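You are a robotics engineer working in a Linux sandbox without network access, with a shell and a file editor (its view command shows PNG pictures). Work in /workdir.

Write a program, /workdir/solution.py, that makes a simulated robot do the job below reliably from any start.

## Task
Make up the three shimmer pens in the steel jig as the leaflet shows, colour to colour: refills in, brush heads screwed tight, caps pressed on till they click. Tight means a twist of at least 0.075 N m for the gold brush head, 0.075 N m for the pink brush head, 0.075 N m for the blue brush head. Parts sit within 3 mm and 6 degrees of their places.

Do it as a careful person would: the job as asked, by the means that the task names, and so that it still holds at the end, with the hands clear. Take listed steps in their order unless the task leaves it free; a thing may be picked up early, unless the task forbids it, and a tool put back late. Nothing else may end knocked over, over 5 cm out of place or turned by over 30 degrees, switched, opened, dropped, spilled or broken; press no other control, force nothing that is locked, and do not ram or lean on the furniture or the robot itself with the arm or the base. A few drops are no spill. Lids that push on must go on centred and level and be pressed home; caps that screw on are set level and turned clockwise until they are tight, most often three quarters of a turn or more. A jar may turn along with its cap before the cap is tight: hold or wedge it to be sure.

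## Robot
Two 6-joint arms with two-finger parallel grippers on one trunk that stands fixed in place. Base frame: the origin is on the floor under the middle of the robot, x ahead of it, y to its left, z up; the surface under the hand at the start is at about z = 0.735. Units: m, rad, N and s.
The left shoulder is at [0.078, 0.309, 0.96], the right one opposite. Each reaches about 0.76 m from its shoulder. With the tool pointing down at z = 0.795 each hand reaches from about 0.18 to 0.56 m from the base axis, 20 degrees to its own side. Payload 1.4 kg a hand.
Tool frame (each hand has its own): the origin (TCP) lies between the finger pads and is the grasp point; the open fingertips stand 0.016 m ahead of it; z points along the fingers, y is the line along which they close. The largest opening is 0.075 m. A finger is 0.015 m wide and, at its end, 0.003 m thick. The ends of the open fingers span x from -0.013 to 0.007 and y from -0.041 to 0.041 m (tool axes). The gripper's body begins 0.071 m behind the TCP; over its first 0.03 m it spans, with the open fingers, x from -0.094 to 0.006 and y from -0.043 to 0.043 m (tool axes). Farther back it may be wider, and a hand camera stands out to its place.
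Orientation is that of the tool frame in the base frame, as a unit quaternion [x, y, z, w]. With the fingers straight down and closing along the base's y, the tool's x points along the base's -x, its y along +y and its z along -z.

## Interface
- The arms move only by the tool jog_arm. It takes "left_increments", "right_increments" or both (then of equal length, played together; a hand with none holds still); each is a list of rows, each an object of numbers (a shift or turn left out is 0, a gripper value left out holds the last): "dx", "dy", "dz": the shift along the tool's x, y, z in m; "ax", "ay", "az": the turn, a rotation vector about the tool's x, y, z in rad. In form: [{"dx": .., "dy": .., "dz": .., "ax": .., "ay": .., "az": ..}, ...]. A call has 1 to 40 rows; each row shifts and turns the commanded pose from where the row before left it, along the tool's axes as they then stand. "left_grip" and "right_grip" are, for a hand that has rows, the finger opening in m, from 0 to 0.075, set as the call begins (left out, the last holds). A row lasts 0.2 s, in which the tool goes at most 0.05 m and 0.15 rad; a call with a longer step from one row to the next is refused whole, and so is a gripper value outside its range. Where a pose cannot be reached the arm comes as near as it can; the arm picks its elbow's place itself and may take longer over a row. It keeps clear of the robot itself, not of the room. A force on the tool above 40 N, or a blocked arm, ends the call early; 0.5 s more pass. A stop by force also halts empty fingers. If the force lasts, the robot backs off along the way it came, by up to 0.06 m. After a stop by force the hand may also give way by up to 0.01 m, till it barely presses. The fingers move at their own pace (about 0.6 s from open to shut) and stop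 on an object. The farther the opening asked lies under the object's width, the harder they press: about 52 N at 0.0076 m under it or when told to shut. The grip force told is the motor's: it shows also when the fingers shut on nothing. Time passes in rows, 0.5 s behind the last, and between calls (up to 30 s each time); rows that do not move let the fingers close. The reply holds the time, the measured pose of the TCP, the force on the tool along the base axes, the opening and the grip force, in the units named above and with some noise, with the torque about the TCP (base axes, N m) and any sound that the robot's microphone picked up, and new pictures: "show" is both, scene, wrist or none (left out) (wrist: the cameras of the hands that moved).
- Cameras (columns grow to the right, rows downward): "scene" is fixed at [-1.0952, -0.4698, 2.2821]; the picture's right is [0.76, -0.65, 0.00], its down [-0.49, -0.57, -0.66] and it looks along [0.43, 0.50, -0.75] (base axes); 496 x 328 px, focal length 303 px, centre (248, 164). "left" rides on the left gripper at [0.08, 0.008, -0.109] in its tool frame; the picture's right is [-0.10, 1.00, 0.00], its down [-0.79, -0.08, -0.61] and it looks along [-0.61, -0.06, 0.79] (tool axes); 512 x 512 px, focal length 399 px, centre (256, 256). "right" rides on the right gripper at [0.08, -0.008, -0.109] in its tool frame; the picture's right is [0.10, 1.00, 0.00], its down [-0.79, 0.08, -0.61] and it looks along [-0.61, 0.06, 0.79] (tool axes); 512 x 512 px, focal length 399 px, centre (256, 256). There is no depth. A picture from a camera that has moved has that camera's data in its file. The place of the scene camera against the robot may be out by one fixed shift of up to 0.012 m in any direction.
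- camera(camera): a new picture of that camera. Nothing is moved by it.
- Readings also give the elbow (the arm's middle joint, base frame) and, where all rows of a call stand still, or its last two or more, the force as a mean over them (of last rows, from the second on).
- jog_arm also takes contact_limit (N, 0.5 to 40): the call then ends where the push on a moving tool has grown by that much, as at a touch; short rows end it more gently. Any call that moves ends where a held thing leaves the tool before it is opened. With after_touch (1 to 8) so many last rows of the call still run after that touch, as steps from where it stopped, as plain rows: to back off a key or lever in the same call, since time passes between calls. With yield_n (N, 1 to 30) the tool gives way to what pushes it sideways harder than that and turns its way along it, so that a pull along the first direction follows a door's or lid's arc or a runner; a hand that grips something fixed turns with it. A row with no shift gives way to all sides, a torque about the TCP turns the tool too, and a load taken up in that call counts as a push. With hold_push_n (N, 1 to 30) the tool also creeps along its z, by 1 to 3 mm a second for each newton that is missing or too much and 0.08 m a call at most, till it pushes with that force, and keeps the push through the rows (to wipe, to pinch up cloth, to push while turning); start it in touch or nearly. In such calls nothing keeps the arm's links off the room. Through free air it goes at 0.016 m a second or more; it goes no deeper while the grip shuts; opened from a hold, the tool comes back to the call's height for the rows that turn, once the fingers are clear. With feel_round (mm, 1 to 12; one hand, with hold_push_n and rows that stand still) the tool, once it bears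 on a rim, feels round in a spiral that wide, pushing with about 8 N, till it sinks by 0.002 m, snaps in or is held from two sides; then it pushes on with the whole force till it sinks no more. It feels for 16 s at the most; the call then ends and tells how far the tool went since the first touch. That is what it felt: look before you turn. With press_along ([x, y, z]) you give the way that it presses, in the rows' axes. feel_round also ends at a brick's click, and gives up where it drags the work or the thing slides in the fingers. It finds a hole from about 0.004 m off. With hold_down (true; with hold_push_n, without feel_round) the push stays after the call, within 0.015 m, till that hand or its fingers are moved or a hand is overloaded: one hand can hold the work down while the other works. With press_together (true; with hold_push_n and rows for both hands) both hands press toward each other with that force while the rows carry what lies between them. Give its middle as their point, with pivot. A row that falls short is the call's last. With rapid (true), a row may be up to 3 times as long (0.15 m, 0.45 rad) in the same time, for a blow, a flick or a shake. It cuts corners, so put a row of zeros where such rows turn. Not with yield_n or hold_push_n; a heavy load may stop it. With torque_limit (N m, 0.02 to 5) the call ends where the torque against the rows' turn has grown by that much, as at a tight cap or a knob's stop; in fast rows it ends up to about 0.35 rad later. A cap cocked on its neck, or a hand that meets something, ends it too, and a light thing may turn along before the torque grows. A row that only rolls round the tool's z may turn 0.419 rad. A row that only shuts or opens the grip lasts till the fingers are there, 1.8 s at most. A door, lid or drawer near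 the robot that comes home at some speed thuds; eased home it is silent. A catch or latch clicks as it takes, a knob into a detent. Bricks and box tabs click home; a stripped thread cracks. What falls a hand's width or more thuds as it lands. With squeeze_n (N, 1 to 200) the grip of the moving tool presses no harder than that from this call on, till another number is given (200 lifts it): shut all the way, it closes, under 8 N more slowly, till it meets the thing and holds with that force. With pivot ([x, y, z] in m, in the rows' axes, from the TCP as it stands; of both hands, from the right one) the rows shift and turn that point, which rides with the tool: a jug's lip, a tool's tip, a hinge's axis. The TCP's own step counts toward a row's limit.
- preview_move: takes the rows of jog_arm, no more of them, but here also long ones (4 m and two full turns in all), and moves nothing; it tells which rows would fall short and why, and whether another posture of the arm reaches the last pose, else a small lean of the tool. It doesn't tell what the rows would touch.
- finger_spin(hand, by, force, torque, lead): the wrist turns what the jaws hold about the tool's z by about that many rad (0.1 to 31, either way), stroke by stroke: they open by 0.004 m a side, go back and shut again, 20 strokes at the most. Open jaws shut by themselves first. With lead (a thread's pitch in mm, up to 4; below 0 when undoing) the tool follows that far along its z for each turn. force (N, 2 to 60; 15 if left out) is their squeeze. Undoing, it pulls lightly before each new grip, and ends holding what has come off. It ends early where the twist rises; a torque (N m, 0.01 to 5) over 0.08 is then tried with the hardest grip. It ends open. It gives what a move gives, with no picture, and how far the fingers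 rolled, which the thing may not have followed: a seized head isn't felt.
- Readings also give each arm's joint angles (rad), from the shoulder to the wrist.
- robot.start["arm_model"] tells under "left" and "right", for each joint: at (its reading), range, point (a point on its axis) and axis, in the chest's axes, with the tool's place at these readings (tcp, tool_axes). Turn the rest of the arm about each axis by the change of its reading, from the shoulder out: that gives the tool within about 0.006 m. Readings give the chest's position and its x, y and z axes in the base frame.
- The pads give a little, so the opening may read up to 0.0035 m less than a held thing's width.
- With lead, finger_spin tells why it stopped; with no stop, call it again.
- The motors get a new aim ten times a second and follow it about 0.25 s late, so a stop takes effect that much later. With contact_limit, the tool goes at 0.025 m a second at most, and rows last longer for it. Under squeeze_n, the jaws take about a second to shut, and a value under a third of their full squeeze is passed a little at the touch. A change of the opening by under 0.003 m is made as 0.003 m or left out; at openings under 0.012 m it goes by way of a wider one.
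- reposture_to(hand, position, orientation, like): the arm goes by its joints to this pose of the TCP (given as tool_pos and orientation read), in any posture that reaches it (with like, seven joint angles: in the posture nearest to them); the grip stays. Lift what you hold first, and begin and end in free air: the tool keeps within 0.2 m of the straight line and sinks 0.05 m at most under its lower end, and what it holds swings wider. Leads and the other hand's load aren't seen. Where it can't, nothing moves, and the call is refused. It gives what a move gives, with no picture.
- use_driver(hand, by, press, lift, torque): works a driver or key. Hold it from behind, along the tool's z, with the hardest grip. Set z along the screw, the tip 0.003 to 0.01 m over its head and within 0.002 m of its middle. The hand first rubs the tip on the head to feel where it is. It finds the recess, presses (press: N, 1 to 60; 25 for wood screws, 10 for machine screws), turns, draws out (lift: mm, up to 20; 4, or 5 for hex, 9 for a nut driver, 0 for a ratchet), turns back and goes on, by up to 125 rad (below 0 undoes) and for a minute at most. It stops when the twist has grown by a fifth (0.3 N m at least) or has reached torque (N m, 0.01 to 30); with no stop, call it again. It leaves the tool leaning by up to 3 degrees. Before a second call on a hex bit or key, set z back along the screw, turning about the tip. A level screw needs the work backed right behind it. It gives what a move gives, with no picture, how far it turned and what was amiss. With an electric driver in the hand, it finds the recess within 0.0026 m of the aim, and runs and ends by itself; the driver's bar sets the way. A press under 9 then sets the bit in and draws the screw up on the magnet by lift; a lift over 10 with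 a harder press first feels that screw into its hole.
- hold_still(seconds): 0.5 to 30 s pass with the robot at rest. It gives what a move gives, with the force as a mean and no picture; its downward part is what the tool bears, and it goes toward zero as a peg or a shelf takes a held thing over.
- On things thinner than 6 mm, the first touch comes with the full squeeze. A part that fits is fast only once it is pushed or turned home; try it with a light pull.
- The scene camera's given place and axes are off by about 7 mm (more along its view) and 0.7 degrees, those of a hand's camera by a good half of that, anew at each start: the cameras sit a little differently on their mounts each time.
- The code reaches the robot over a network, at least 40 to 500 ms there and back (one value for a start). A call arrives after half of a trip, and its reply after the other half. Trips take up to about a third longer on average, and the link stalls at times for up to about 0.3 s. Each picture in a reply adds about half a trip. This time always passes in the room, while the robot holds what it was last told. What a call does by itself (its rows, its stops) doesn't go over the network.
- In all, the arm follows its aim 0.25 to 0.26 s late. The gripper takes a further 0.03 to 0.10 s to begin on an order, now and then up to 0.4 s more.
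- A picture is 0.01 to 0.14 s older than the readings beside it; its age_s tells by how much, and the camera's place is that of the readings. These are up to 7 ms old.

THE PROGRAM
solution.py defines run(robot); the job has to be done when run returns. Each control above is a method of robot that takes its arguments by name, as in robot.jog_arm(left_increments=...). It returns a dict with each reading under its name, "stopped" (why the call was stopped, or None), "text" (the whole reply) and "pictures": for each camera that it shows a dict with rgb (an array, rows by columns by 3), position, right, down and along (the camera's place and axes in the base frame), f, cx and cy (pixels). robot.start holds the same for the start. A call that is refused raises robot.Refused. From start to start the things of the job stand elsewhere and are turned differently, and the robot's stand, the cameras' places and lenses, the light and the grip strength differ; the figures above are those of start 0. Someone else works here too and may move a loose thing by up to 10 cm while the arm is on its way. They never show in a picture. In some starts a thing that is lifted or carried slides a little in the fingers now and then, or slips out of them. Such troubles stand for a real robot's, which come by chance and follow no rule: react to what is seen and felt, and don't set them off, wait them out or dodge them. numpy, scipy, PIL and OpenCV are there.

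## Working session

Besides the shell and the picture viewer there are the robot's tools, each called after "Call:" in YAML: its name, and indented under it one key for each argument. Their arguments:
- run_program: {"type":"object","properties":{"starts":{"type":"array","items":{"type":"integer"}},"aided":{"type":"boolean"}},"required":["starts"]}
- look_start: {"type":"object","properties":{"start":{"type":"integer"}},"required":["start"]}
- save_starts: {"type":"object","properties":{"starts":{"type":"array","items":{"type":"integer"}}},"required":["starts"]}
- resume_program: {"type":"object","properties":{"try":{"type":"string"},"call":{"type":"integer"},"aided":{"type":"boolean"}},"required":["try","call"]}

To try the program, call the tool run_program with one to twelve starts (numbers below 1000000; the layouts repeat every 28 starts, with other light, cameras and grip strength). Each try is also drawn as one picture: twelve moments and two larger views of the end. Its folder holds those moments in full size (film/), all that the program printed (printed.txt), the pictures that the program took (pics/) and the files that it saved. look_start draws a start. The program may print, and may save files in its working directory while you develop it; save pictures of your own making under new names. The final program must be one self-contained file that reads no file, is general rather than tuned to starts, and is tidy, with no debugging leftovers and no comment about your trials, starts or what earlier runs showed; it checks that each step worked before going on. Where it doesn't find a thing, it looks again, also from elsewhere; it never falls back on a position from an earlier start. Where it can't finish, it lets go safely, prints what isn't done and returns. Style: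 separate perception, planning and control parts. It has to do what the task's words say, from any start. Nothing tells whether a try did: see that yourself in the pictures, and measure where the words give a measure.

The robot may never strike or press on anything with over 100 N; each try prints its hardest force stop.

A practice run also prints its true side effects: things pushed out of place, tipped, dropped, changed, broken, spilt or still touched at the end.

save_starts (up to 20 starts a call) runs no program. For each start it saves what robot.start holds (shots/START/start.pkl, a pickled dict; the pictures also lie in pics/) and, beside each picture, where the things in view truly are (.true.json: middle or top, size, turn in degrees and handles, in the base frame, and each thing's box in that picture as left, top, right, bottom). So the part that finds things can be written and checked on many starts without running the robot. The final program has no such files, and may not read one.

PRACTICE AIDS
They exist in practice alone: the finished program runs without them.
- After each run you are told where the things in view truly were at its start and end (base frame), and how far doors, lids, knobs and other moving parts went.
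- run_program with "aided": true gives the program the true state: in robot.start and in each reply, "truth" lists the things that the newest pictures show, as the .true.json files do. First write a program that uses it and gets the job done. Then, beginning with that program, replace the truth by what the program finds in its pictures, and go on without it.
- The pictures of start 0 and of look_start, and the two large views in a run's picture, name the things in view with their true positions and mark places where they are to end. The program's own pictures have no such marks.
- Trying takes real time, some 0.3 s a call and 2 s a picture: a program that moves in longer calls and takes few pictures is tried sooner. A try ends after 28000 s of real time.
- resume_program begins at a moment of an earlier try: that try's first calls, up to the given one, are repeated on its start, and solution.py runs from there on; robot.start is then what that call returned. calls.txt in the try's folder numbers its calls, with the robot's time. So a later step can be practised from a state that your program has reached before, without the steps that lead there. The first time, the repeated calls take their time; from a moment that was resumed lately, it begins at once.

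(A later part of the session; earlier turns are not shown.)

```bash
cd /workdir && cat dev/src/01_geometry.py dev/src/02_things.py
```

```text
"""Make up three shimmer pens in the steel jig: barrels, refills, brush heads, caps.

The arms' own readings are too coarse for this work, so every hand picture is located on the
cutting mat's grid. The "world" frame below is that of the grid, laid as near to the base frame
as it goes. Poses are 4 x 4 matrices; a part's frame has its origin in the middle of its lower
end and its z along its axis. Units: m, rad, N, s.
"""
import functools
import itertools
from dataclasses import dataclass

import cv2
import numpy as np
from scipy.linalg import block_diag
from scipy.spatial import ConvexHull, cKDTree
from scipy.spatial.distance import cdist
from scipy.spatial.transform import Rotation


# ======================================================================================
# Geometry
# ======================================================================================

X, Y, Z = np.eye(3)
DEG = np.pi / 180


def unit(v):
    return v / (np.linalg.norm(v, axis=-1, keepdims=True) + 1e-12)


def wrap(angle, period=2 * np.pi):
    return (angle + period / 2) % period - period / 2


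def heading(angle):
    return np.array([np.cos(angle), np.sin(angle), 0.0])


def azimuth(v):
    return np.arctan2(v[1], v[0])


def rot(vector):
    return cv2.Rodrigues(np.asarray(vector, float))[0]


def rotvec(matrix):
    return Rotation.from_matrix(matrix).as_rotvec()


def pose(position=(0, 0, 0), rotation=np.eye(3)):
    T = np.eye(4)
    T[:3, :3], T[:3, 3] = rotation, position
    return T


def inv(T):
    return pose(-T[:3, :3].T @ T[:3, 3], T[:3, :3].T)


def apply(T, points):
    return np.asarray(points) @ T[:3, :3].T + T[:3, 3]


def from_twist(twist):
    return pose(twist[:3], rot(twist[3:]))


def to_twist(T):
    return np.r_[T[:3, 3], rotvec(T[:3, :3])]


def pose_gap(A, B):
    """The shift and the turn from pose A to pose B, in the axes that both are given in."""
    return np.r_[B[:3, 3] - A[:3, 3], rotvec(B[:3, :3] @ A[:3, :3].T)]


def shifted(T, shift):
    return pose(T[:3, 3] + shift, T[:3, :3])


def turned(T, vector, about):
    """T turned by a rotation vector about a point."""
    R = rot(vector)
    return pose(about + R @ (T[:3, 3] - about), R @ T[:3, :3])


def swing(a, b):
    """The least rotation vector that turns direction a into direction b."""
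    normal = np.cross(a, b)
    return unit(normal) * np.arctan2(np.linalg.norm(normal), a @ b)


def blend(A, B, share):
    turn = rotvec(A[:3, :3].T @ B[:3, :3])
    return pose(A[:3, 3] + share * (B[:3, 3] - A[:3, 3]), A[:3, :3] @ rot(share * turn))


def axis_pose(origin, axis):
    return pose(origin, rot(swing(Z, unit(axis))))


def tool_axes(bearing, lean):
    """Fingers closing level and leaning from straight down toward a bearing.

    A positive lean takes the hand camera under the fingers, a negative one over them.
    """
    return rot(bearing * Z) @ rot(-lean * Y) @ np.diag([-1.0, 1.0, -1.0])


class Piece:
    """A convex piece of a thing, with the paint that it shows."""

    def __init__(self, points, paint=None):
        self.points = np.asarray(points, float)
        self.paint = paint
        self.planes = np.unique(ConvexHull(self.points).equations.round(6), axis=0)

    def distance(self, points):
        """A lower bound of each point's distance, below zero inside."""
        return (points @ self.planes[:, :3].T + self.planes[:, 3]).max(axis=-1)

    def hides(self, eye, points, grow=0.0):
        """Which points lie in or behind the piece, seen from an eye outside it."""
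        start = self.planes[:, :3] @ eye + self.planes[:, 3] - grow
        rate = (points - eye) @ self.planes[:, :3].T
        share = -start / np.where(np.abs(rate) < 1e-12, 1e-12, rate)
        enter = np.where(rate < 0, share, 0.0).max(axis=1)
        leave = np.where(rate >= 0, share, 1.0).min(axis=1)
        return (enter < np.minimum(leave, 1.0)) & (start.max() > 0)


def box(xs, ys, zs, paint=None):
    return Piece([(x, y, z) for x in xs for y in ys for z in zs], paint)


def lathe(profile, paint=None, sides=32):
    """A piece turned about z from (height, radius) pairs."""
    angles = np.arange(sides) * 2 * np.pi / sides
    return Piece([r * heading(a) + z * Z for z, r in profile for a in angles], paint)
# ======================================================================================
# What the things and the hands look like
# ======================================================================================

COLOURS = ("gold", "pink", "blue")
GRID_PITCH = 0.02
DESK_Z = 0.735
MAT_Z = 0.741
JIG_HEIGHT = 0.03
JIG_HALF = (0.032, 0.095)
SOCKET_PITCH = 0.06
SOCKET_DEPTH = 0.0225
TAG_CORNERS = np.array([(-0.0323, 0.0155, 0), (-0.0173, 0.0155, 0), (-0.0173, -0.0155, 0), (-0.0323, -0.0155, 0)])
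SOCKET_CORNERS = np.array([0.0125 * heading(-k * 60 * DEG) for k in range(6)])


@dataclass(eq=False)
class Kind:
    """One kind of part. 'body' paint is the pen's own colour."""
    name: str
    length: float
    radius: float
    profile: list
    sides: int = 32

    def __post_init__(self):
        self.pieces = [lathe(rings, paint, self.sides if i == 0 else 32)
                       for i, (paint, rings) in enumerate(self.profile)]
        self.heights = np.arange(0.001, self.length, 0.002)
        rings = np.array([ring for _, rings in self.profile for ring in rings])
        self.radii = np.interp(self.heights, rings[:, 0], rings[:, 1])
        ends = [rings[-1][0] for _, rings in self.profile]
        self.paints = np.array([self.profile[i][0] for i in np.searchsorted(ends, self.heights)])


BARREL = Kind("barrel", 0.085, 0.009, [
    ("body", [(0.0, 0.0104), (0.077, 0.0104)]),
    ("body", [(0.077, 0.0073), (0.085, 0.0072)])], sides=6)
REFILL = Kind("refill", 0.085, 0.0048, [
    ("body", [(0.0, 0.0048), (0.073, 0.0048)]),
    ("white", [(0.073, 0.0048), (0.085, 0.0048)])])
HEAD = Kind("brush head", 0.0575, 0.011, [
    ("body", [(0.0, 0.0104), (0.002, 0.0109), (0.0205, 0.0109), (0.022, 0.0099)]),
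    ("body", [(0.022, 0.0077), (0.030, 0.0077), (0.0345, 0.006), (0.038, 0.0038)]),
    ("metal", [(0.038, 0.0028), (0.043, 0.0028)]),
    ("white", [(0.043, 0.0027), (0.048, 0.003), (0.0575, 0.0004)])])
NOSE_DOWN = 16 * DEG
CAP = Kind("cap", 0.043, 0.0105, [
    ("body", [(0.0, 0.0105), (0.002, 0.0105)]),
    ("metal", [(0.002, 0.0107), (0.006, 0.0107)]),
    ("body", [(0.006, 0.0105), (0.041, 0.0105), (0.043, 0.009)])])


@dataclass
class Fitting:
    """How a kind of part joins a pen, in heights of its lower end over the socket's floor.

    It has to be lined up at each of the mouths, given with their tolerances; it may be let go from
    'release' down, comes to 'rest', and is at 'home' once screwed or pressed. Then the pen looks like 'pen'.
    """
    mouths: tuple
    release: float
    rest: float
    home: float
    pen: Kind


def pen_kind(*layers):
    """A barrel's body with more pieces on it, each lot raised by so much."""
    profile = BARREL.profile[:1] + [(paint, [(z + height, r) for z, r in rings])
                                    for pieces, height in layers for paint, rings in pieces]
    return Kind("pen", profile[-1][1][-1][0], BARREL.radius, profile, sides=6)


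FITTINGS = {
    BARREL: Fitting(((SOCKET_DEPTH, 0.0006),), 0.004, 0.0, 0.0, pen_kind((BARREL.profile[1:], 0.0))),
    REFILL: Fitting(((0.085, 0.0004),), 0.025, 0.012, 0.012,
                    pen_kind((BARREL.profile[1:], 0.0), (REFILL.profile[1:], 0.012))),
    HEAD: Fitting(((0.097, 0.0012), (0.085, 0.0005)), 0.0826, 0.081, 0.077, pen_kind((HEAD.profile, 0.077))),
    CAP: Fitting(((0.1345, 0.002), (0.111, 0.001)), 0.104, 0.1, 0.099,
                 pen_kind((HEAD.profile[:1], 0.077), (CAP.profile, 0.099)))}

JIG_BLOCK = box((-JIG_HALF[0], JIG_HALF[0]), (-JIG_HALF[1], JIG_HALF[1]), (-JIG_HEIGHT, 0.0))

STAND = box((-0.019, 0.019), (-0.03, 0.03), (0.0, 0.022))
BACKDROP = box((0.0, 0.3), (-1.0, 1.0), (0.0, 0.28))

OPEN = 0.075

# Hand, in the tool frame. A finger's y is measured outward from its pad.
FINGER_PIECES = [
    [(0.0065, y, z) for y, z in ((0, 0.016), (0.003, 0.016), (0, -0.014), (0.0076, -0.014))]
    + [(x, y, z) for x, z, t in ((-0.004, 0.016, 0.003), (-0.031, -0.014, 0.0076)) for y in (0, t)],
    [(x, y, z) for z, back, t in ((-0.014, -0.031, 0.0076), (-0.034, -0.05, 0.016))
     for x in (0.0065, back) for y in (0, t)],
    [(x, y, z) for z, back, t in ((-0.034, -0.05, 0.016), (-0.052, -0.094, 0.024),
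                                  (-0.07, -0.094, 0.024))
     for x in (0.0065, back) for y in (0, t)]]
FINGERS = {sign: [Piece(np.array(points) * (1, sign, 1)) for points in FINGER_PIECES]
           for sign in (-1, 1)}
HAND_BODY = [box((-0.094, 0.0065), (-0.05, 0.05), (-0.095, -0.062)),
             box((-0.08, -0.01), (-0.033, 0.033), (-0.2, -0.095)),
             box((-0.01, 0.07), (-0.014, 0.014), (-0.128, -0.114)),
             box((0.062, 0.11), (-0.027, 0.027), (-0.14, -0.095))]
# Edges of a finger that its own camera sees against the background, each from end to end.
FINGER_EDGES = np.array([
    [(0.00616, 0.02455, -0.05366), (0.00616, 0.00738, -0.01263)],
    [(0.00591, 0.00760, -0.01258), (0.00602, 0.00240, 0.01639)],
    [(0.00555, 0.00260, 0.01569), (0.00554, 0.00000, 0.01415)],
    [(-0.00341, 0.00004, 0.01629), (-0.01717, 0.00004, 0.00115)],
    [(-0.01716, 0.00001, 0.00115), (-0.04053, 0.00160, -0.02469)]])


def hand_solids(tool, opening):
    """The hand's convex pieces, each with its pose."""
    solids = [(piece, tool) for piece in HAND_BODY]
    for sign, pieces in FINGERS.items():
        solids += [(piece, tool @ pose(sign * opening / 2 * Y)) for piece in pieces]
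    return solids


@dataclass(eq=False)
class Part:
    kind: Kind
    colour: str
    pose: np.ndarray = None

    def __str__(self):
        return f"{self.colour} {self.kind.name}"

    @property
    def axis(self):
        return self.pose[:3, 2]

    def at(self, height):
        return self.pose[:3, 3] + height * self.axis

    @property
    def middle(self):
        return self.at(self.kind.length / 2)

    @property
    def upright(self):
        return self.axis[2] > 0.8

    def moved(self, by):
        return Part(self.kind, self.colour, by @ self.pose)

    def square_to(self, direction):
        """Turn the part about its axis, by the least angle that has a flat face this way."""
        spin = wrap(azimuth(direction @ self.pose[:3, :3]) - np.pi / 2, 2 * np.pi / self.kind.sides)
        self.pose = self.pose @ pose(rotation=rot(spin * Z))

    def solids(self):
        return [(piece, self.pose) for piece in self.kind.pieces]

    def rests(self):
        """How a part that is laid down so may come to rest: a head can sink on its nose."""
        if self.kind is not HEAD:
            return [self]
        edge = self.at(0.021) - HEAD.radius * Z
        return [self, Part(HEAD, self.colour, turned(self.pose, NOSE_DOWN * unit(np.cross(Z, self.axis)), edge))]

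    def balls(self):
        """The part as a row of balls: x, y, z, radius."""
        heights, radii = self.kind.heights[1::2], self.kind.radii[1::2]
        inset = np.clip(heights, radii * 0.6, self.kind.length - radii * 0.6)
        return np.c_[self.pose[:3, 3] + inset[:, None] * self.axis, radii]


@dataclass
class Jig:
    """Its frame lies in the middle of its top; each colour's socket is so far along its y."""
    pose: np.ndarray
    sockets: dict

    def socket(self, colour):
        """The frame of a socket's floor."""
        return self.pose @ pose(self.sockets[colour] * Y - SOCKET_DEPTH * Z)

    def solids(self):
        return [(JIG_BLOCK, self.pose)]


@dataclass
class Mat:
    """The cutting mat from corner to corner."""
    low: np.ndarray
    high: np.ndarray

    def floor(self, places, margin=0.0):
        """The height of the mat or the desk at these places."""
        xy = np.asarray(places)[..., :2]
        return np.where(((xy > self.low - margin) & (xy < self.high + margin)).all(axis=-1), MAT_Z, DESK_Z)
```

```bash
cd /workdir && cat dev/src/05_planning.py
```

```text
# ======================================================================================
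# Planning
# ======================================================================================

def along_edges(piece, spacing):
    """Points spaced along the edges of a piece with few corners."""
    on_plane = np.abs(piece.points @ piece.planes[:, :3].T + piece.planes[:, 3]) < 1e-5
    points = []
    for i, j in itertools.combinations(range(len(piece.points)), 2):
        if (on_plane[i] & on_plane[j]).sum() >= 2:
            a, b = piece.points[[i, j]]
            points.append(np.linspace(a, b, int(np.linalg.norm(b - a) / spacing) + 2))
    return np.unique(np.vstack(points).round(5), axis=0)


BODY_POINTS = np.vstack([along_edges(piece, 0.015) for piece in HAND_BODY])
FINGER_POINTS = np.vstack([along_edges(piece, 0.008) for piece in FINGERS[1]])


def hand_points(opening):
    finger = FINGER_POINTS + opening / 2 * Y
    return np.vstack([BODY_POINTS, finger, finger * (1, -1, 1)])


def arm_balls(arm, q):
    """An arm's forearm and wrist as a row of balls."""
    tool, joints, _ = arm.chain.frames(q)
    joints = apply(arm.calibration.tool(q) @ inv(tool), joints)
    middles = np.vstack([np.linspace(joints[2], joints[3], 6), joints[4], joints[5]])
    return np.c_[middles, np.full(len(middles), 0.045)]


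class Space:
    """What an arm has to keep clear of; others are (arm, joint readings, opening), and parts
    that lie loose may 'give' way so far."""
    ARM_MARGIN = 0.022

    def __init__(self, mat, parts, solids, others=(), give=0.0):
        self.mat, self.solids = mat, solids
        balls = [np.zeros((0, 4))] + [part.balls() - (0, 0, 0, 0.0 if part.upright else give) for part in parts]
        for arm, q, opening in others:
            points = apply(arm.calibration.tool(q), hand_points(opening)[::2])
            balls.append(np.vstack([np.c_[points, np.zeros(len(points))], arm_balls(arm, q)])
                         + (0, 0, 0, self.ARM_MARGIN))
        self.balls = np.vstack(balls)

    def hand_gap(self, tool, opening):
        """The least distance between a hand and anything; its fingertips may come near the floor."""
        own = hand_points(opening)
        points = apply(tool, own)
        gaps = [(points[:, 2] - self.mat.floor(points, 0.003) + 0.008 * ramp(own[:, 2], -0.03, 0.0)).min()]
        gaps += [piece.distance(apply(inv(where), points)).min() for piece, where in self.solids]
        local = apply(inv(tool), self.balls[:, :3])
        near = np.linalg.norm(local + 0.08 * Z, axis=1) < 0.25
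        if near.any():
            gaps += [(piece.distance(local[near] - where[:3, 3]) - self.balls[near, 3]).min()
                     for piece, where in hand_solids(np.eye(4), opening)]
        return min(gaps)

    def balls_gap(self, balls, floor=True):
        middles, radii = balls[:, :3], balls[:, 3]
        gaps = [(middles[:, 2] - radii - self.mat.floor(middles, 0.01)).min() if floor else 1.0]
        gaps += [(piece.distance(apply(inv(where), middles)) - radii).min() for piece, where in self.solids]
        if len(self.balls):
            gaps.append((cdist(middles, self.balls[:, :3]) - radii[:, None] - self.balls[:, 3]).min())
        return min(gaps)

    def gap(self, arm, q, opening, load=None):
        """The same for a whole arm with its load, a part placed in the tool frame."""
        tool, balls = arm.calibration.tool(q), arm_balls(arm, q)
        if load:
            balls = np.vstack([balls, load.moved(tool).balls()])
        return min(self.hand_gap(tool, opening), self.balls_gap(balls))


def reach(arm, tool, room=0.04):
    """Joint readings for a tool pose with some room left to move, or None."""
    if np.linalg.norm(apply(tool, arm.chain.wrist_in_tool) - arm.chain.points[1]) > 0.6:
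        return None
    q = arm.calibration.joints(tool)
    return q if q is not None and arm.chain.room(q) > room else None


def line(arm, start, end, step):
    """Joint readings along a straight way of the tool, or None."""
    gap = pose_gap(start, end)
    count = int((np.linalg.norm(gap[:3]) + 0.15 * np.linalg.norm(gap[3:])) / step) + 1
    path = [reach(arm, blend(start, end, (k + 1) / count), 0.0) for k in range(count)]
    return None if any(q is None for q in path) else path


def route(arm, start, goal, space, opening, load=None):
    """The shortest of some ways through the joints' space that keeps clear, or None."""
    def between(a, b):
        return np.linspace(a, b, int(np.abs(b - a).max() / 0.04) + 2)[1:]

    def risen(q):
        tool = arm.calibration.tool(q)
        inward = unit((arm.chain.points[0] - tool[:3, 3]) * (1, 1, 0))
        shifts = [0.04 * Z, -0.05 * tool[:3, 2], 0.09 * Z + 0.02 * inward, 0.14 * Z + 0.07 * inward]
        found = [reach(arm, shifted(tool, shift), 0.0) for shift in shifts]
        return [[q]] + [[q, above] for above in found if above is not None]

    @functools.cache
    def least_gap(a, b):
        return min(space.gap(arm, q, opening, load) for q in between(np.array(a), np.array(b)))

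    high = np.r_[(start[0] + goal[0]) / 2, 0.1, 1.5, 1.0, arm.chain.rest[4], 0.0]
    ends = [min(0.02, space.gap(arm, q, opening, load)) for q in (start, goal)]
    ways = [(first, middle, last[::-1]) for first in risen(start) for last in risen(goal) for middle in ([], [high])]
    ways.sort(key=lambda way: np.abs(np.diff(sum(way, []), axis=0)).max(axis=1).sum())
    for wanted in (0.016, 0.008):
        for first, middle, last in ways:
            stops = first + middle + last
            needs = np.full(len(stops) - 1, wanted)
            needs[0] = min(needs[0], ends[0] - 0.001) if len(first) > 1 or len(stops) == 2 else wanted
            needs[-1] = min(needs[-1], ends[1] - 0.001) if len(last) > 1 or len(stops) == 2 else needs[-1]
            if all(least_gap(tuple(a), tuple(b)) >= need for a, b, need in zip(stops, stops[1:], needs)):
                return stops[1:]
    return None


def fewest_turns(effect, gap, scatter, within):
    """Joint turns that close a gap, by as few joints as pays: each one that moves adds its scatter."""
    levers = np.linalg.norm(effect, axis=0)

    def trial(joints):
        turns = np.zeros(6)
        turns[joints] = np.linalg.lstsq(effect[:, joints], gap, rcond=None)[0]
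        left = np.linalg.norm(gap - effect @ turns)
        return np.hypot(left, np.linalg.norm((levers * (scatter + 0.35 * np.abs(turns)))[joints])), left, joints, turns

    cost, left, joints, turns = np.inf, np.inf, [], None
    while len(joints) < 6 and left > within:
        more = min((trial(joints + [joint]) for joint in range(6) if joint not in joints), key=lambda t: t[0])
        if more[0] > cost:
            break
        cost, left, joints, turns = more
    return turns


# ---- views ----

def viewing_pose(arm, target, bearing, slope, distance, row):
    """The tool pose whose camera looks along a bearing, so steeply down, and has the target so far
    above its picture's middle (an angle)."""
    axes = tool_axes(bearing, 52 * DEG + row - slope) @ arm.mount[:3, :3]
    return pose(target - distance * (axes @ rot(row * X) @ Z), axes) @ inv(arm.mount)


def hidden_share(eye, balls, hiding):
    """How much of the two sides of an upright row of balls lies behind some solids."""
    side = unit(np.cross(Z, balls[:, :3] - eye)) * balls[:, 3:]
    points = np.vstack([balls[:, :3] + side, balls[:, :3] - side])
    hidden = np.zeros(len(points), bool)
    for piece, where in hiding:
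        hidden |= piece.hides(apply(inv(where), eye), apply(inv(where), points), 0.001)
    return hidden.mean()


def plan_view(arm, balls, space, bearings, slope, distance, hiding=()):
    """Joint readings, with a clear way to them, from which the camera best sees a row of balls; or None.

    'bearings' pairs each way of looking with what it costs, reckoned in degrees off the wish.
    """
    choices = [(cost + abs(tip) + 70 * scale + abs(row - 15), bearing, slope + tip * DEG, distance * scale, row * DEG)
               for (bearing, cost), tip, scale, row
               in itertools.product(bearings, (0, -10, 10, -18, 20), (1.0, 1.12, 1.25, 1.4, 1.6), (15, 22, 8))]
    best = np.inf, None
    for cost, *choice in sorted(choices):
        if cost >= best[0]:
            break
        tool = viewing_pose(arm, balls[:, :3].mean(axis=0), *choice)
        q = reach(arm, tool)
        if q is not None and space.gap(arm, q, OPEN) > 0.016:
            cost += 200 * hidden_share((tool @ arm.mount)[:3, 3], balls, hiding)
            if cost < best[0] - 3 and route(arm, arm.q, q, space, OPEN):
                best = cost, q
    return best[1]


def about(bearing):
    return [(bearing + turn * DEG, abs(turn)) for turn in (0, 15, -15, 30, -30, 50, -50)]


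def across(bearing):
    """Ways of looking that cross a first one."""
    return [(bearing + turn * DEG, abs(abs(turn) - 90) ** 2 / 60) for turn in range(-150, 151, 12) if abs(turn) >= 30]


# ---- grips ----

@dataclass
class Style:
    """How a kind of part is held: so high up it, so far ahead of the TCP at least, coming in so wide open."""
    height: float
    depth: float
    opening: float


STYLES = {BARREL: Style(0.066, 0.002, 0.036), REFILL: Style(0.080, 0.009, 0.026),
          HEAD: Style(0.012, 0.008, 0.04), CAP: Style(0.024, 0.006, 0.04)}
APPROACH = 0.035
OVERHEAD = 0.018
ROOMY, TIGHT = 0.018, 0.009


@dataclass
class Hold:
    """A way to take a part: the tool's pose, and the part as it will then sit in the tool frame."""
    tool: np.ndarray
    opening: float
    load: Part
    cost: float = 0.0

    @property
    def lean(self):
        """The tool's lean once the part is held upright."""
        return np.arctan2(-self.load.axis[0], -self.load.axis[2])

    @property
    def lift(self):
        return 0.04 if self.load.moved(self.tool).upright else 0.025


def grasp_pose(point, bearing, lean, depth):
    return pose(point, tool_axes(bearing, lean)) @ pose(-depth * Z)


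def spins(kind):
    return np.arange(0, 360, 60 if kind is BARREL else 10) * DEG


def holds(part, mat, spare, rough=False):
    """The ways to take a part, the fingers coming in with so much to spare if it lies.

    Rough ones, askew or by its ends, only serve to lay it elsewhere.
    """
    style = STYLES[part.kind]
    if abs(part.axis[2]) > 0.8:
        point = part.at(style.height) if part.axis[2] > 0 else part.middle
        for bearing, lean in itertools.product(azimuth(part.pose[:3, 0]) + spins(part.kind), range(10, 66, 5)):
            tool = grasp_pose(point, bearing, lean * DEG, style.depth)
            load = part.moved(inv(tool))
            load.pose = turned(load.pose, swing(load.axis, load.axis * (1, 0, 1)), style.depth * Z)
            yield Hold(tool, style.opening, load, lean * DEG)
        return
    point = part.at(style.height) if not rough or part.kind is HEAD else part.middle
    turns = (0,) if not rough else (0, 90, 180, 270) if part.kind is CAP else (0, 180)
    skews = (0, 12, -12, 24, -24, 36, -36) if rough else (0,)
    for turn, skew, lean in itertools.product(turns, skews, range(-36, 53 if rough else 9, 4)):
        opening = min(OPEN, (part.kind.length if turn % 180 else 2 * part.kind.radius) + spare + 0.0004 * abs(skew))
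        bearing = azimuth(part.axis) + turn * DEG
        tips = apply(grasp_pose(point, bearing + skew * DEG, lean * DEG, 0), hand_points(opening)[len(BODY_POINTS):])
        lack = 0.28 * part.kind.radius - (tips[:, 2] - mat.floor(tips, 0.002)).min()
        depth = max(style.depth, lack / np.cos(lean * DEG))
        if depth < 0.0148:
            load = part.moved(inv(grasp_pose(point, bearing, lean * DEG, depth)))
            yield Hold(grasp_pose(point, bearing + skew * DEG, lean * DEG, depth), opening, load,
                       abs(skew) / 12 + 0.5 * bool(turn % 180) + rough * abs(lean - 10) * DEG)


def strain(arm, space, tools, opening):
    """From 0 up: how near these tool poses take the hand to things and the joints to their ends."""
    readings = []
    for tool in tools:
        readings.append(reach(arm, tool, 0.05))
        if readings[-1] is None:
            return np.inf
    gap = min(space.hand_gap(tool, opening) for tool in tools)
    if gap < 0.005:
        return np.inf
    room = min(arm.chain.room(q) for q in readings)
    yaw = abs(readings[0][4] - arm.chain.rest[4])
    return 120 * max(0.014 - gap, 0) + 6 * max(0.22 - room, 0) + 0.5 * yaw


def taking_strain(arm, space, hold):
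    tools = [hold.tool, hold.tool @ pose(-APPROACH * Z), shifted(hold.tool, hold.lift * Z)]
    return hold.cost + strain(arm, space, tools, hold.opening)


def plan_placing(arm, space, load, socket):
    """The least strain of joining a held part to the pen in a socket, and the part's axes for it."""
    fitting, options = FITTINGS[load.kind], []
    for spin in spins(load.kind):
        tool = socket @ pose(fitting.rest * Z, rot(spin * Z)) @ inv(load.pose)
        if tool[:3, 2] @ unit((socket[:3, 3] - arm.chain.points[0]) * (1, 1, 0)) > -0.05:
            above = shifted(tool, (fitting.mouths[0][0] + OVERHEAD - fitting.rest) * Z)
            options.append((strain(arm, space, [tool, above, tool @ pose(-APPROACH * Z)], STYLES[load.kind].opening),
                            socket[:3, :3] @ rot(spin * Z)))
    return min(options, key=lambda option: option[0], default=(np.inf, None))


class Fetching:
    """Plans how one arm gets a part in a grip that can seat it."""

    def __init__(self, arm, part, socket, space, pen_space, spare):
        self.arm, self.part, self.socket, self.spare = arm, part, socket, spare
        self.space, self.pen_space = space, pen_space
        self.placing = {}

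    def direct(self, part):
        """The least strain of taking and seating a part that is so placed, and the hold for it."""
        best = np.inf, None
        for hold in holds(part, self.space.mat, self.spare):
            if 8 * DEG < hold.lean < 79 * DEG:
                key = round(hold.lean / (2 * DEG))
                taking = taking_strain(self.arm, self.space, hold) if self.placing.get(key, 0) < np.inf else np.inf
                if taking < best[0]:
                    if key not in self.placing:
                        self.placing[key] = (plan_placing(self.arm, self.pen_space, hold.load, self.socket)[0]
                                             + 2.5 * max(hold.lean - 60 * DEG, 0))
                    best = min(best, (taking + self.placing[key], hold), key=lambda option: option[0])
        return best

    def relay(self):
        """A hold, and a tool pose that lays the part where it can be taken directly; or None."""
        options = [(taking_strain(self.arm, self.space, hold), hold)
                   for hold in holds(self.part, self.space.mat, self.spare, rough=True)]
        options = sorted((option for option in options if option[0] < np.inf), key=lambda option: option[0])
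        for _, hold in options[:40:5]:
            tool = self.laying(hold.load, hold.opening)
            if tool is not None:
                return hold, tool
        return None

    def laying(self, load, opening):
        """The tool pose that best lays a held part on the mat for taking it again, or None."""
        mat, foot = self.space.mat, self.arm.chain.points[0]
        margin = load.kind.length / 2 + 0.008
        places = np.array(list(itertools.product(*[np.arange(low + margin, high - margin, 0.02)
                                                   for low, high in zip(mat.low, mat.high)])))
        places = np.c_[places, np.full(len(places), MAT_Z + load.kind.radius + 0.0005)]
        spare = np.array([self.space.balls_gap(np.r_[place, 0.0][None], False) for place in places])
        distance = np.linalg.norm((places - foot)[:, :2], axis=1)
        order = np.argsort(distance + 0.1 * np.linalg.norm(places - self.part.middle, axis=1) - np.minimum(spare, 0.07))
        lean = 20 * DEG if abs(load.axis[1]) > 0.7 else -wrap(np.arctan2(load.axis[2], load.axis[0]), np.pi)
        found = []
        for place in [places[i] for i in order if spare[i] > 0.035 and distance[i] < 0.48][:30]:
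            for turn in range(-100, 101, 25):
                tool = pose(rotation=tool_axes(azimuth(place - foot) + turn * DEG, lean))
                tool = shifted(tool, place - apply(tool, load.middle))
                laid = load.moved(tool)
                if self.space.balls_gap(laid.balls(), False) > 0.018:
                    cost = strain(self.arm, self.space, [tool, tool @ pose(-APPROACH * Z)], opening)
                    for rest in laid.rests():
                        cost += self.direct(rest)[0] if cost < np.inf else 0
                    found += [(cost, tool)] if cost < np.inf else []
            if len(found) >= 6:
                break
        return min(found, key=lambda option: option[0])[1] if found else None


# ---- working on a part that sits on its pen ----

@dataclass
class Working:
    """Fingers round an upright part, leaning so far, coming from a first bearing and turning to a last."""
    lean: float
    first: float
    last: float
    DEPTH = 0.007
    OPENING = 0.035

    def tool(self, point, share=0.0):
        return grasp_pose(point, self.first + share * (self.last - self.first), self.lean, self.DEPTH)


def plan_strokes(arm, space, point):
    """The cost and the way of the longest easy clockwise stroke about an upright axis."""
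    bearings = azimuth(point - arm.chain.points[0]) + np.arange(60, -61, -7.5) * DEG
    best = np.inf, None
    for lean in np.arange(22, 55, 4) * DEG:
        tools = [grasp_pose(point, bearing, lean, Working.DEPTH) for bearing in bearings]
        easy = [strain(arm, space, [tool, tool @ pose(-APPROACH * Z)], Working.OPENING) < 1.6 for tool in tools]
        for good, run in itertools.groupby(range(len(easy)), easy.__getitem__):
            first, *_, last = 2 * list(run)
            sweep = bearings[first] - bearings[last]
            if good and sweep > 25 * DEG and 1.5 * lean - sweep < best[0]:
                best = 1.5 * lean - sweep, Working(lean, bearings[first], bearings[last])
    return best


def plan_press(arm, space, point):
    """The cost and the way of a push straight down; the less the hand leans, the less its wrist gives."""
    best = np.inf, None
    for lean, turn in itertools.product(np.arange(12, 45, 3) * DEG, (0, 15, -15, 30, -30)):
        bearing = azimuth(point - arm.chain.points[0]) + turn * DEG
        tool = grasp_pose(point, bearing, lean, Working.DEPTH)
        cost = 6 * lean + strain(arm, space, [tool, tool @ pose(-APPROACH * Z)], Working.OPENING)
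        if cost < best[0]:
            best = cost, Working(lean, bearing, bearing)
    return best
```

```bash
cd /workdir && cat dev/src/07_control.py dev/src/08_bench.py
```

```text
# ======================================================================================
# Control
# ======================================================================================

class Trouble(Exception):
    """A step did not work."""


def jog_row(A, B):
    return dict(zip(("dx", "dy", "dz", "ax", "ay", "az"), map(float, to_twist(inv(A) @ B))))


class Arm:
    """One arm, steered by its joints: each is a soft spring with friction, so its aim has to
    lead it by a lag that depends on its load and on the way it goes."""
    FRICTION = np.array([0.006, -0.002, 0.008, 0.010, 0.0106, 0.011])
    FRICTION_BY_LEVER = np.array([0.0, 0.063, 0.022, 0.066, 0.073, 0.0])
    SAG = np.array([0.0, 0.0034, -0.0054, 0.001, 0.0, 0.0])
    SAG_BY_LEVER = np.array([0.0, 0.018, -0.017, 0.052, 0.176, 0.0])
    SLIDING = np.array([0.5, 1.0, 1.0, 1.0, 1.0, 1.0])
    GAP_WEIGHT = np.array([1.0, 1.0, 0.6, 0.02, 0.02, 0.02])
    KICK = np.array([2.0, 1.5, 1.35, 1.3, 1.45, 1.25])
    KICK_SCATTER = np.array([0.002, 0.0007, 0.0008, 0.0008, 0.0005, 0.0005])

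    def __init__(self, rig, side):
        start = rig.robot.start
        self.rig, self.side = rig, side
        self.chain = Chain(start["arm_model"][side], np.round(start["chest position"], 2))
        self.calibration = Calibration(self.chain)
        self.aim = self.chain.rest.copy()
        self.kick = np.zeros((3, 6))
        self.tints = []
        self.load = None
        self.read(start)
        self.mount = inv(self.chain.forward(self.q)) @ picture_pose(start["pictures"][side])

    def read(self, reply):
        """Join the coarse joint readings and the fine tool reading."""
        q = np.array(reply[self.side + "_joint angles"])[JOINTS]
        tool = pose(reply[self.side + "_tool_pos"], Rotation.from_quat(reply[self.side + "_orientation"]).as_matrix())
        weight = np.r_[[12.0] * 3, [1.0] * 3]
        jacobian = self.chain.jacobian(q) * weight[:, None]
        self.q = q + np.linalg.solve(jacobian.T @ jacobian + np.eye(6),
                                     jacobian.T @ (pose_gap(self.chain.forward(q), tool) * weight))
        self.opening = reply[self.side + "_gripper_width"]
        self.torque = np.array(reply[self.side + "_ft_torque"])

    @property
    def tool(self):
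        return self.calibration.tool(self.q, self.aim - self.q)

    @property
    def holding(self):
        return self.load is not None and self.opening > self.load.kind.radius

    def stands_as(self, view):
        """Take the tool to be where its own camera's newest view has been placed."""
        self.calibration.pin(self.q, self.aim - self.q, view.camera @ inv(self.mount))

    def sag_and_friction(self, q):
        """The lead at which the joints rest easy, and how much more makes them slide."""
        lever = self.chain.jacobian(q, Calibration.HAND_MIDDLE)[2]
        return self.SAG + self.SAG_BY_LEVER * lever, self.FRICTION + self.FRICTION_BY_LEVER * np.abs(lever)

    def easy_aim(self, q):
        return q + self.sag_and_friction(q)[0]

    def push_lead(self, q, point, force):
        """The lead that makes a point of the tool push down so hard."""
        return -force * self.chain.jacobian(q, point)[2] / STIFFNESS

    def send(self, aims, opening=None, rests=0, **options):
        """Lead the joints' aim through a list of angles."""
        rows = []
        for last, aim in zip([self.aim] + aims, aims):
            gap = pose_gap(self.chain.forward(last), self.chain.forward(aim))
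            count = int(max(np.linalg.norm(gap[:3]) / 0.035, np.linalg.norm(gap[3:]) / 0.11,
                            np.abs(aim - last).max() / 0.11)) + 1
            poses = [self.chain.forward(q) for q in np.linspace(last, aim, count + 1)]
            rows += [jog_row(A, B) for A, B in zip(poses, poses[1:])]
        rows += [{"dx": 0.0}] * rests
        if opening is not None:
            options[self.side + "_grip"] = float(opening)
        for first in range(0, len(rows), 40):
            stopped = self.rig.call("jog_arm", **{self.side + "_increments": rows[first:first + 40]}, **options)
            if stopped:
                self.take_aim()
                raise Trouble(f"the {self.side} arm was {stopped}")
        self.aim = ([self.aim] + aims)[-1].copy()
        if self.load and not self.holding:
            raise Trouble(f"the {self.load} left the fingers")

    def take_aim(self):
        """Set the aim outright to where the arm stands; rows alone let it drift."""
        aim = np.clip(self.easy_aim(self.q), *self.chain.limits.T)
        tool = self.chain.forward(aim)
        if not self.rig.call("reposture_to", hand=self.side, position=tool[:3, 3].tolist(),
                             orientation=Rotation.from_matrix(tool[:3, :3]).as_quat().tolist(),
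                             like=np.insert(aim, 2, 0.0).tolist()):
            self.aim = aim

    def relax(self):
        self.send([self.easy_aim(self.q)])

    def drive(self, path, opening=None, point=None, force=0.0):
        """Run through joint readings in one go, a point of the tool pushing down so hard."""
        def aim_at(q, way):
            sag, friction = self.sag_and_friction(q)
            return q + sag + way * friction * self.SLIDING + (self.push_lead(q, point, force) if force else 0.0)

        self.kick *= 0.5
        ways = np.clip(np.diff([self.q] + path, axis=0) / 0.004, -1, 1)
        self.send([aim_at(self.q, ways[0])] + [aim_at(q, way) for q, way in zip(path, ways)], opening)

    def follow(self, path, opening=None):
        self.drive(path, opening)
        self.relax()

    def slide(self, tool, step=0.006):
        """Take the tool straight to a pose, so far in each row."""
        path = line(self, self.tool, tool, step)
        if path is None:
            raise Trouble(f"the {self.side} arm cannot go straight there")
        self.follow(path)

    def grip(self, opening, squeeze=20.0):
        self.send([], opening, rests=3, squeeze_n=float(squeeze))

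    def nudge(self, gap, point, within):
        """Close a small gap at a point of the tool. A steady lead would make a joint stick and
        then jump, so each gets a short kick, whose strength is learnt from what the last ones did."""
        effect = self.chain.jacobian(self.q, point) * self.GAP_WEIGHT[:, None]
        step = fewest_turns(effect, gap * self.GAP_WEIGHT, self.KICK_SCATTER, within / 2)
        sag, friction = self.sag_and_friction(self.q)
        way, before, joints = np.sign(step).astype(int), self.q, np.arange(6)
        strength = self.KICK * friction + self.kick[way, joints] + 2.0 * np.minimum(np.abs(step), 0.012)
        self.send([before + sag + way * strength, before + sag])
        short = way * (step - (self.q - before))
        self.kick[way, joints] += np.clip(1.3 * short, -0.3 * friction, 0.2 * friction)

    def settle(self, tool, point=(0, 0, 0), within=0.001, tries=6):
        """Bring a point of the tool to its place, as far as the readings tell."""
        for _ in range(tries):
            gap = pose_gap(self.tool @ pose(point), tool @ pose(point))
            miss = np.linalg.norm(gap * self.GAP_WEIGHT)
            if miss < within:
                break
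            if miss > 0.005:
                self.slide(tool, 0.003)
            else:
                self.nudge(gap, point, within)

    def dipping(self, point, depth):
        """The shift of a point of the tool that sinks so deep by the shoulder alone."""
        way = self.chain.jacobian(self.q, point)[:3, 1]
        return way * depth / -way[2]

    def dip(self, point, depth):
        """Lower a point of the tool by the shoulder alone: the other joints stick, so its way is known."""
        turn = np.eye(6)[1] * depth / -self.chain.jacobian(self.q, point)[2, 1]
        sag, friction = self.sag_and_friction(self.q)
        start = self.q + sag + np.sign(turn) * friction
        self.send([start + turn * share for share in (0.2, 0.6, 1.0, 1.2)])
        self.relax()


class Rig:
    """The robot with both arms, their cameras and its microphone."""

    def __init__(self, robot):
        self.robot = robot
        self.arms = [Arm(self, "left"), Arm(self, "right")]
        self.left, self.right = self.arms
        self.heard = []

    def other(self, arm):
        return self.right if arm is self.left else self.left

    def call(self, name, **arguments):
        """Make a move; gives why it was refused or stopped, or None."""
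        try:
            reply = getattr(self.robot, name)(**arguments)
        except self.robot.Refused as refusal:
            trace('REFUSED', name, refusal)  # DEV
            return f"refused: {refusal}"
        self.reply = reply  # DEV
        for arm in self.arms:
            arm.read(reply)
        if reply.get("heard"):
            self.heard.append(str(reply["heard"]))
        return reply["stopped"]

    def picture(self, arm):
        return self.robot.camera(camera=arm.side)["pictures"][arm.side]

    def look(self, arm):
        """A new view from a hand. Where it shows the grid, the arm's model learns from it."""
        view = View(self.picture(arm), arm.tool @ arm.mount)
        tint = np.median(arm.tints, axis=0) if arm.tints else np.ones(3)
        view.rgb /= tint
        found = locate_on_grid(view)
        if found:
            camera, doubt, colour = found
            seen = arm.calibration.learn(arm.q, arm.aim - arm.q, camera @ inv(arm.mount), doubt)
            if seen is not None:
                view.camera, view.doubt = seen @ arm.mount, doubt
                if len(arm.tints) < 7:
                    arm.tints.append(tint * colour / MAT_RGB)
                    view.rgb *= tint / np.median(arm.tints, axis=0)
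        view.hands = [solid for each in self.arms for solid in hand_solids(each.tool, each.opening)]
        logview(view, arm)  # DEV
        return view
# ======================================================================================
# Keeping track of the desk
# ======================================================================================

SHOWN = 0.52
SIBLINGS = {BARREL: (BARREL, REFILL), REFILL: (BARREL, REFILL), HEAD: (HEAD, CAP), CAP: (HEAD, CAP)}


class PenMoved(Trouble):
    """The jig, or the pen in it, is not where it was."""


class Bench:
    """What is known of the desk, and the looking and moving that keeps it up to date."""
    # Views of one arm's half of the desk: ahead of and beside the jig, the turn and the slope.
    SWEEP = ((0.1, 0.17, 0.6, 50), (-0.1, 0.17, -0.6, 72), (0.02, 0.23, 0.0, 55),
             (-0.12, 0.36, -0.4, 72), (0.1, 0.35, -0.6, 50))
    # Views of the desk's middle: so far to the arm's own side, the turn and the slope.
    MIDDLE = ((0.13, 0.0, 60), (0.06, 0.3, 53), (0.0, -0.3, 47), (-0.04, 0.3, 42),
              (0.2, 0.3, 55), (-0.1, 0.0, 40), (0.08, -0.4, 62), (0.0, 0.0, 55))

    def __init__(self, rig):
        self.rig = rig
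        self.mat = Mat(np.array([0.2, -1.0]), np.array([0.76, 1.0]))
        self.jig = None
        self.parts = {}
        self.last_seen = {}
        self.pens = {}
        self.joined = set()
        self.stands = [(box((0.25, 0.8), (-0.8, 0.8), (0.7, 0.85)), np.eye(4))]

    def things(self, *skip):
        return [part for part in [*self.parts.values(), *self.pens.values()] if part not in skip]

    def solids(self):
        leaflet = (BACKDROP, pose((self.mat.high[0] + 0.012, 0, MAT_Z)))
        return self.stands + [leaflet] + (self.jig.solids() if self.jig else [])

    def space(self, *skip, others=(), give=0.0):
        return Space(self.mat, self.things(*skip), self.solids(), others, give)

    def blockers(self, *skip):
        return self.solids() + [solid for part in self.things(*skip) for solid in part.solids()]

    def nearest_arms(self, place):
        return sorted(self.rig.arms, key=lambda arm: np.linalg.norm(place - arm.chain.points[0]))

    def pen_point(self, colour, height):
        """The point so high over a socket's floor, along the pen if there is one."""
        pen = self.pens.get(colour)
        return apply(pen.pose if pen else self.jig.socket(colour), height * Z)

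    def near_pen(self, colour, place):
        return np.linalg.norm((place - self.pen_point(colour, 0.05))[:2]) < 0.025

    def sits(self, part):
        """Whether a part is on its pen or in its socket, as far down as it goes by its own weight."""
        fitting = FITTINGS[part.kind]
        miss = part.at(0) - self.pen_point(part.colour, fitting.rest)
        return (part.axis[2] > np.cos(7 * DEG) and np.linalg.norm(miss[:2]) < 0.003
                and fitting.home - fitting.rest - 0.003 < miss[2] < 0.0028)

    def forget(self, part):
        """Keep no more of a part than where to begin looking for it."""
        self.parts.pop((part.kind, part.colour), None)
        self.last_seen[part.kind, part.colour] = part.middle

    def join(self, kind, colour):
        """Count a part as one with its pen from now on."""
        part = self.parts.pop((kind, colour))
        self.pens[colour] = Part(FITTINGS[kind].pen, colour, self.pens.get(colour, part).pose)
        self.joined.add((kind, colour))

    # ---- moving about ----

    def travel(self, arm, q, opening=None):
        other = self.rig.other(arm)
        space = self.space(others=[(other, other.q, other.opening)])
        stops = None if q is None else route(arm, arm.q, q, space, max(arm.opening, opening or 0), arm.load)
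        if stops is None:
            raise Trouble(f"there is no clear way for the {arm.side} arm")
        arm.follow(stops, opening)
        arm.take_aim()

    def park(self, arm):
        q = np.r_[0.1 * np.sign(arm.chain.points[0, 1]), 0.1, 1.6, 1.2, arm.chain.rest[4], 0.0]
        if np.abs(arm.q - q).max() > 0.1:
            self.travel(arm, q)

    def look_at(self, arm, point, turn=0.0, slope=55 * DEG, distance=0.32, hiding=()):
        """A view of a point, turned so far from the arm's own bearing: a list of one or none."""
        other = self.rig.other(arm)
        bearing = azimuth(point - arm.chain.points[0]) + turn
        balls = np.array([np.r_[point + rise * Z, 0.012] for rise in (-0.006, 0.006)])
        q = plan_view(arm, balls, self.space(others=[(other, other.q, other.opening)]), about(bearing), slope, distance, hiding)
        if q is None:
            return []
        self.travel(arm, q, OPEN)
        return [self.rig.look(arm)]

    def look_closely(self, point, slope, distance):
        """Two views of a point from well apart, by the nearer arm."""
        arm = self.nearest_arms(point)[0]
        self.park(self.rig.other(arm))
        hiding = self.jig.solids() + [solid for colour, pen in self.pens.items() if not self.near_pen(colour, point)
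                                      for solid in pen.solids()]
        return [view for turn in (0.55, -0.55) for view in self.look_at(arm, point, turn, slope, distance, hiding)]

    def watch(self, arm, tools):
        """Bring the other hand's camera to where it sees, across this hand's own view, how its load
        meets the pen; the first of the tool poses that it will pass has the load at the mouth."""
        eye, load, pen = self.rig.other(arm), arm.load.moved(tools[0]), self.pens.get(arm.load.colour)
        readings = [q for q in map(arm.calibration.joints, tools) if q is not None] + [arm.q]
        space = self.space(others=[(arm, q, STYLES[load.kind].opening) for q in readings])
        balls = np.vstack([part.balls() for part in (load, pen) if part])
        balls = balls[np.abs(balls[:, 2] - load.at(0)[2]) < 0.04]
        hiding = hand_solids(tools[0], arm.opening) + [solid for part in self.things(pen) for solid in part.solids()]
        self.travel(eye, plan_view(eye, balls, space, across(azimuth(tools[0][:3, 1]) - np.pi / 2), 30 * DEG, 0.22, hiding), OPEN)

    # ---- finding things ----

    def learn_mount(self, arm):
        """Find how the camera sits on the hand, from the fingers that it sees."""
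        side = np.sign(arm.chain.points[0, 1])
        for y, slope in ((0.15, 60), (0.05, 50), (0.25, 68)):
            self.travel(arm, plan_view(arm, np.array([(0.52, y * side, MAT_Z, 0.0)]), self.space(), about(-0.3 * side), slope * DEG, 0.33))
            shots = []
            for opening in (0.035, OPEN):
                arm.grip(opening)
                shots.append((self.rig.picture(arm), arm.opening))
            mount, support = fit_mount(shots, arm.mount)
            trace('mount', arm.side, support)  # DEV
            if support > 0.6:
                arm.mount = mount
                return
        raise Trouble(f"the {arm.side} camera does not show its fingers clearly")

    def look_for_jig(self, arm):
        """The jig as one arm's camera finds it, and the views taken for that."""
        side, views = np.sign(arm.chain.points[0, 1]), []
        for count, (y, turn, slope) in enumerate(self.MIDDLE, 1):
            views += [view for view in self.look_at(arm, np.array([0.52, y * side, MAT_Z]), turn * side, slope * DEG) if view.on_grid]
            jig = find_jig(views) if count >= 4 and len(views) >= 2 else None
            if jig:
                return jig, views
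        raise Trouble("the jig is not to be seen")

    def sweep(self, arm, shift=0.0):
        side, centre = np.sign(arm.chain.points[0, 1]), self.jig.pose[:3, 3]
        return [view for x, y, turn, slope in self.SWEEP
                for view in self.look_at(arm, centre + (x, y * side, -JIG_HEIGHT), (turn + shift) * side, slope * DEG)]

    def note(self, views, kinds, colour, around=None):
        """Look for the loose ones among these parts in some views, and record what is found."""
        kinds = [kind for kind in kinds if (kind, colour) not in self.joined]
        known = [part for part in self.things() if part.colour != colour or part.kind not in kinds]
        found = find_parts(views, kinds, colour, self.mat, [part for part in known if part.colour == colour],
                           self.jig.solids(), around)
        for part in found:
            self.parts = {key: other for key, other in self.parts.items() if other in known or not overlap(part, other)}
        self.parts.update({(part.kind, colour): part for part in found})
        return {part.kind: part for part in found}

    def survey(self):
        """Calibrate both arms on one and the same grid, and find the jig, the mat and the parts."""
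        halves = []
        for arm in self.rig.arms:
            self.learn_mount(arm)
            jig, views = self.look_for_jig(arm)
            if halves:
                cells = np.round((self.jig.pose - jig.pose)[:3, 3] / GRID_PITCH) * GRID_PITCH
                arm.calibration.move_world(cells)
                for view in views:
                    view.move(cells)
                trace('jig', cells, (self.jig.pose - jig.pose)[:3, 3] * 1e3)  # DEV
            else:
                self.jig = jig
            halves.append(views + self.sweep(arm))
            self.park(arm)
        self.mat = find_mat(halves[0] + halves[1])
        for kinds, order in (((BARREL, REFILL), halves), ((HEAD, CAP), halves[::-1])):
            for colour, views in itertools.product(COLOURS, order):
                missing = [kind for kind in kinds if (kind, colour) not in self.parts]
                if missing:
                    self.note(views, missing, colour)
        self.stands = [(STAND, pose(part.at(0))) for part in self.things() if part.upright and part.kind in SIBLINGS[BARREL]]
        case('survey', halves[0] + halves[1], None, self)  # DEV

    def find(self, kind, colour, place):
        """Look closely for a part where it should be, where its like is, round about, and all over."""
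        others = [part.middle for (other, hue), part in self.parts.items()
                  if hue == colour and other is not kind and other in SIBLINGS[kind]]
        spots = [] if place is None else [(place, 0.04), (place, 0.15)]
        for spot, radius in spots + [(spot, 0.04) for spot in others]:
            views = self.look_closely(spot, 55 * DEG, 0.19 + radius)
            case('find', views, Part(kind, colour, pose(spot)), self)  # DEV
            part = self.note(views, SIBLINGS[kind], colour, (spot, radius)).get(kind) if views else None
            for v in views: shot(v, 'find', [part] if part else [], spot if radius < 0.1 else None)  # DEV
            if part:
                return part if radius < 0.1 else self.find_again(part)
        for shift, arm in itertools.product((0.0, 0.4), self.nearest_arms(self.jig.pose[:3, 3] if place is None else place)):
            self.park(self.rig.other(arm))
            views = self.sweep(arm, shift) + self.look_for_jig(arm)[1]
            part = self.note(views, SIBLINGS[kind], colour).get(kind)
            if part:
                return self.find_again(part)
        self.parts.pop((kind, colour), None)
        raise Trouble(f"the {colour} {kind.name} is not to be seen")

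    def find_again(self, part):
        """Make sure of a part that was seen from afar."""
        views = self.look_closely(part.middle, 55 * DEG, 0.23)
        near = self.note(views, SIBLINGS[part.kind], part.colour, (part.middle, 0.04)).get(part.kind) if views else None
        for v in views: shot(v, 'again', [near] if near else [], part.middle)  # DEV
        if near is None:
            raise Trouble(f"the {part} is not where it seemed to be")
        return near

    def find_jig_again(self, arm):
        """See where the jig stands now; its pens have gone with it."""
        jig = self.look_for_jig(arm)[0]
        by = jig.socket(COLOURS[0]) @ inv(self.jig.socket(COLOURS[0]))
        for pen in self.pens.values():
            pen.pose = by @ pen.pose
        self.jig = jig

    # ---- looking at the pens ----

    def follow_pen(self, colour, views, hiding):
        """Follow a pen as it rocks in its socket, and shift each view sideways till it has the pen's
        top in its place."""
        pen = self.pens.get(colour)
        hiding = [solid for solid in self.blockers(pen) + hiding if pen or solid[0] is not JIG_BLOCK]
        thing, top = (pen, pen.kind.length * Z) if pen else (self.jig, self.jig.sockets[colour] * Y)
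        if pen:
            pen.pose = pose(pen.at(0), self.jig.pose[:3, :3])

        def fit_in(some, shifts, tilt, height):
            turns = np.diag([tilt, tilt, 0.03] if pen else [0.001, 0.001, tilt / 10]) ** 2
            spread = block_diag(shifts, turns)
            if pen is None:
                return fit_jig(self.jig, some, spread, hiding)
            return fit_part(pen, some, spread, hiding, (12, 7, 4, 2.5, 2), pen.at(height))

        sure = [view for view in views if view.doubt < 0.0004]
        fit = fit_in(sure, np.diag([0.0005, 0.0005, 0.0002]) ** 2, 0.015, 0.01)
        self.note_ = ['%.2f' % fit.support]  # DEV
        if fit.support > SHOWN:
            thing.pose = fit.pose
        supports = []
        for view in views:
            sight = unit(apply(thing.pose, top) - view.eye)
            level = unit(np.cross(sight, Z))
            ways = np.array([level, 0.45 * np.cross(sight, level), 0.1 * sight]) * (0.001 if view in sure else 0.003)
            fit = fit_in([view], ways.T @ ways, 0.015, top[2])
            self.note_.append('%.2f/%d d%.2f' % (fit.support, fit.count, view.doubt * 1e3) + str(apply(thing.pose, top) * 1e3 - apply(fit.pose, top) * 1e3))  # DEV
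            if fit.asked >= 20:
                supports.append(fit.support)
            if fit.asked >= 20 and fit.support > SHOWN:
                view.move(apply(thing.pose, top) - apply(fit.pose, top))
        if min(supports, default=0) < SHOWN:
            for v in views: shot(v, 'pen?', [pen] if pen else [], self.pen_point(colour, 0.05))  # DEV
            raise PenMoved(f"the place of the {colour} pen is not as it was")

    def see_on_pen(self, kind, colour, views):
        """A part as the views show it on its pen or in its socket, seated or not; or None."""
        base = self.pens[colour].pose if colour in self.pens else self.jig.socket(colour)
        part = Part(kind, colour, base @ pose(FITTINGS[kind].rest * Z))
        self.forget(part)
        if not views:
            return None
        case('rest', views, part, self)  # DEV
        self.follow_pen(colour, views, part.solids() if kind is not REFILL else [])
        part.pose = shifted(part.pose, self.pen_point(colour, FITTINGS[kind].rest) - part.at(0))
        blockers, reaches = self.blockers(), (9, 5, 2.5, 2)
        fit = fit_part(part, views, free_spread(part, 0.0006, 0.003, 0.02, 0.03), blockers, reaches)
        if fit.support < 0.75:
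            perched = find_perched(views, part)
            other = fit_part(perched, views, free_spread(perched, 0.002, 0.003, 0.06), blockers, reaches)
            trace(' perched %.2f' % other.support, other.count, 'plain %.2f' % fit.support, fit.count)  # DEV
            fit = fit.unless(other) if other.support > fit.support else fit
        part.pose = fit.pose
        trace(' rest', self.note_, '%.2f' % fit.support, fit.count, (part.at(0) - self.pen_point(colour, FITTINGS[kind].rest)) * 1e3, part.axis)  # DEV
        for v in views: shot(v, 'rest', [part], part.at(0.7 * kind.length))  # DEV
        if fit.support < 0.55 or fit.count < 12:
            return None
        self.parts[kind, colour] = part
        return part
```

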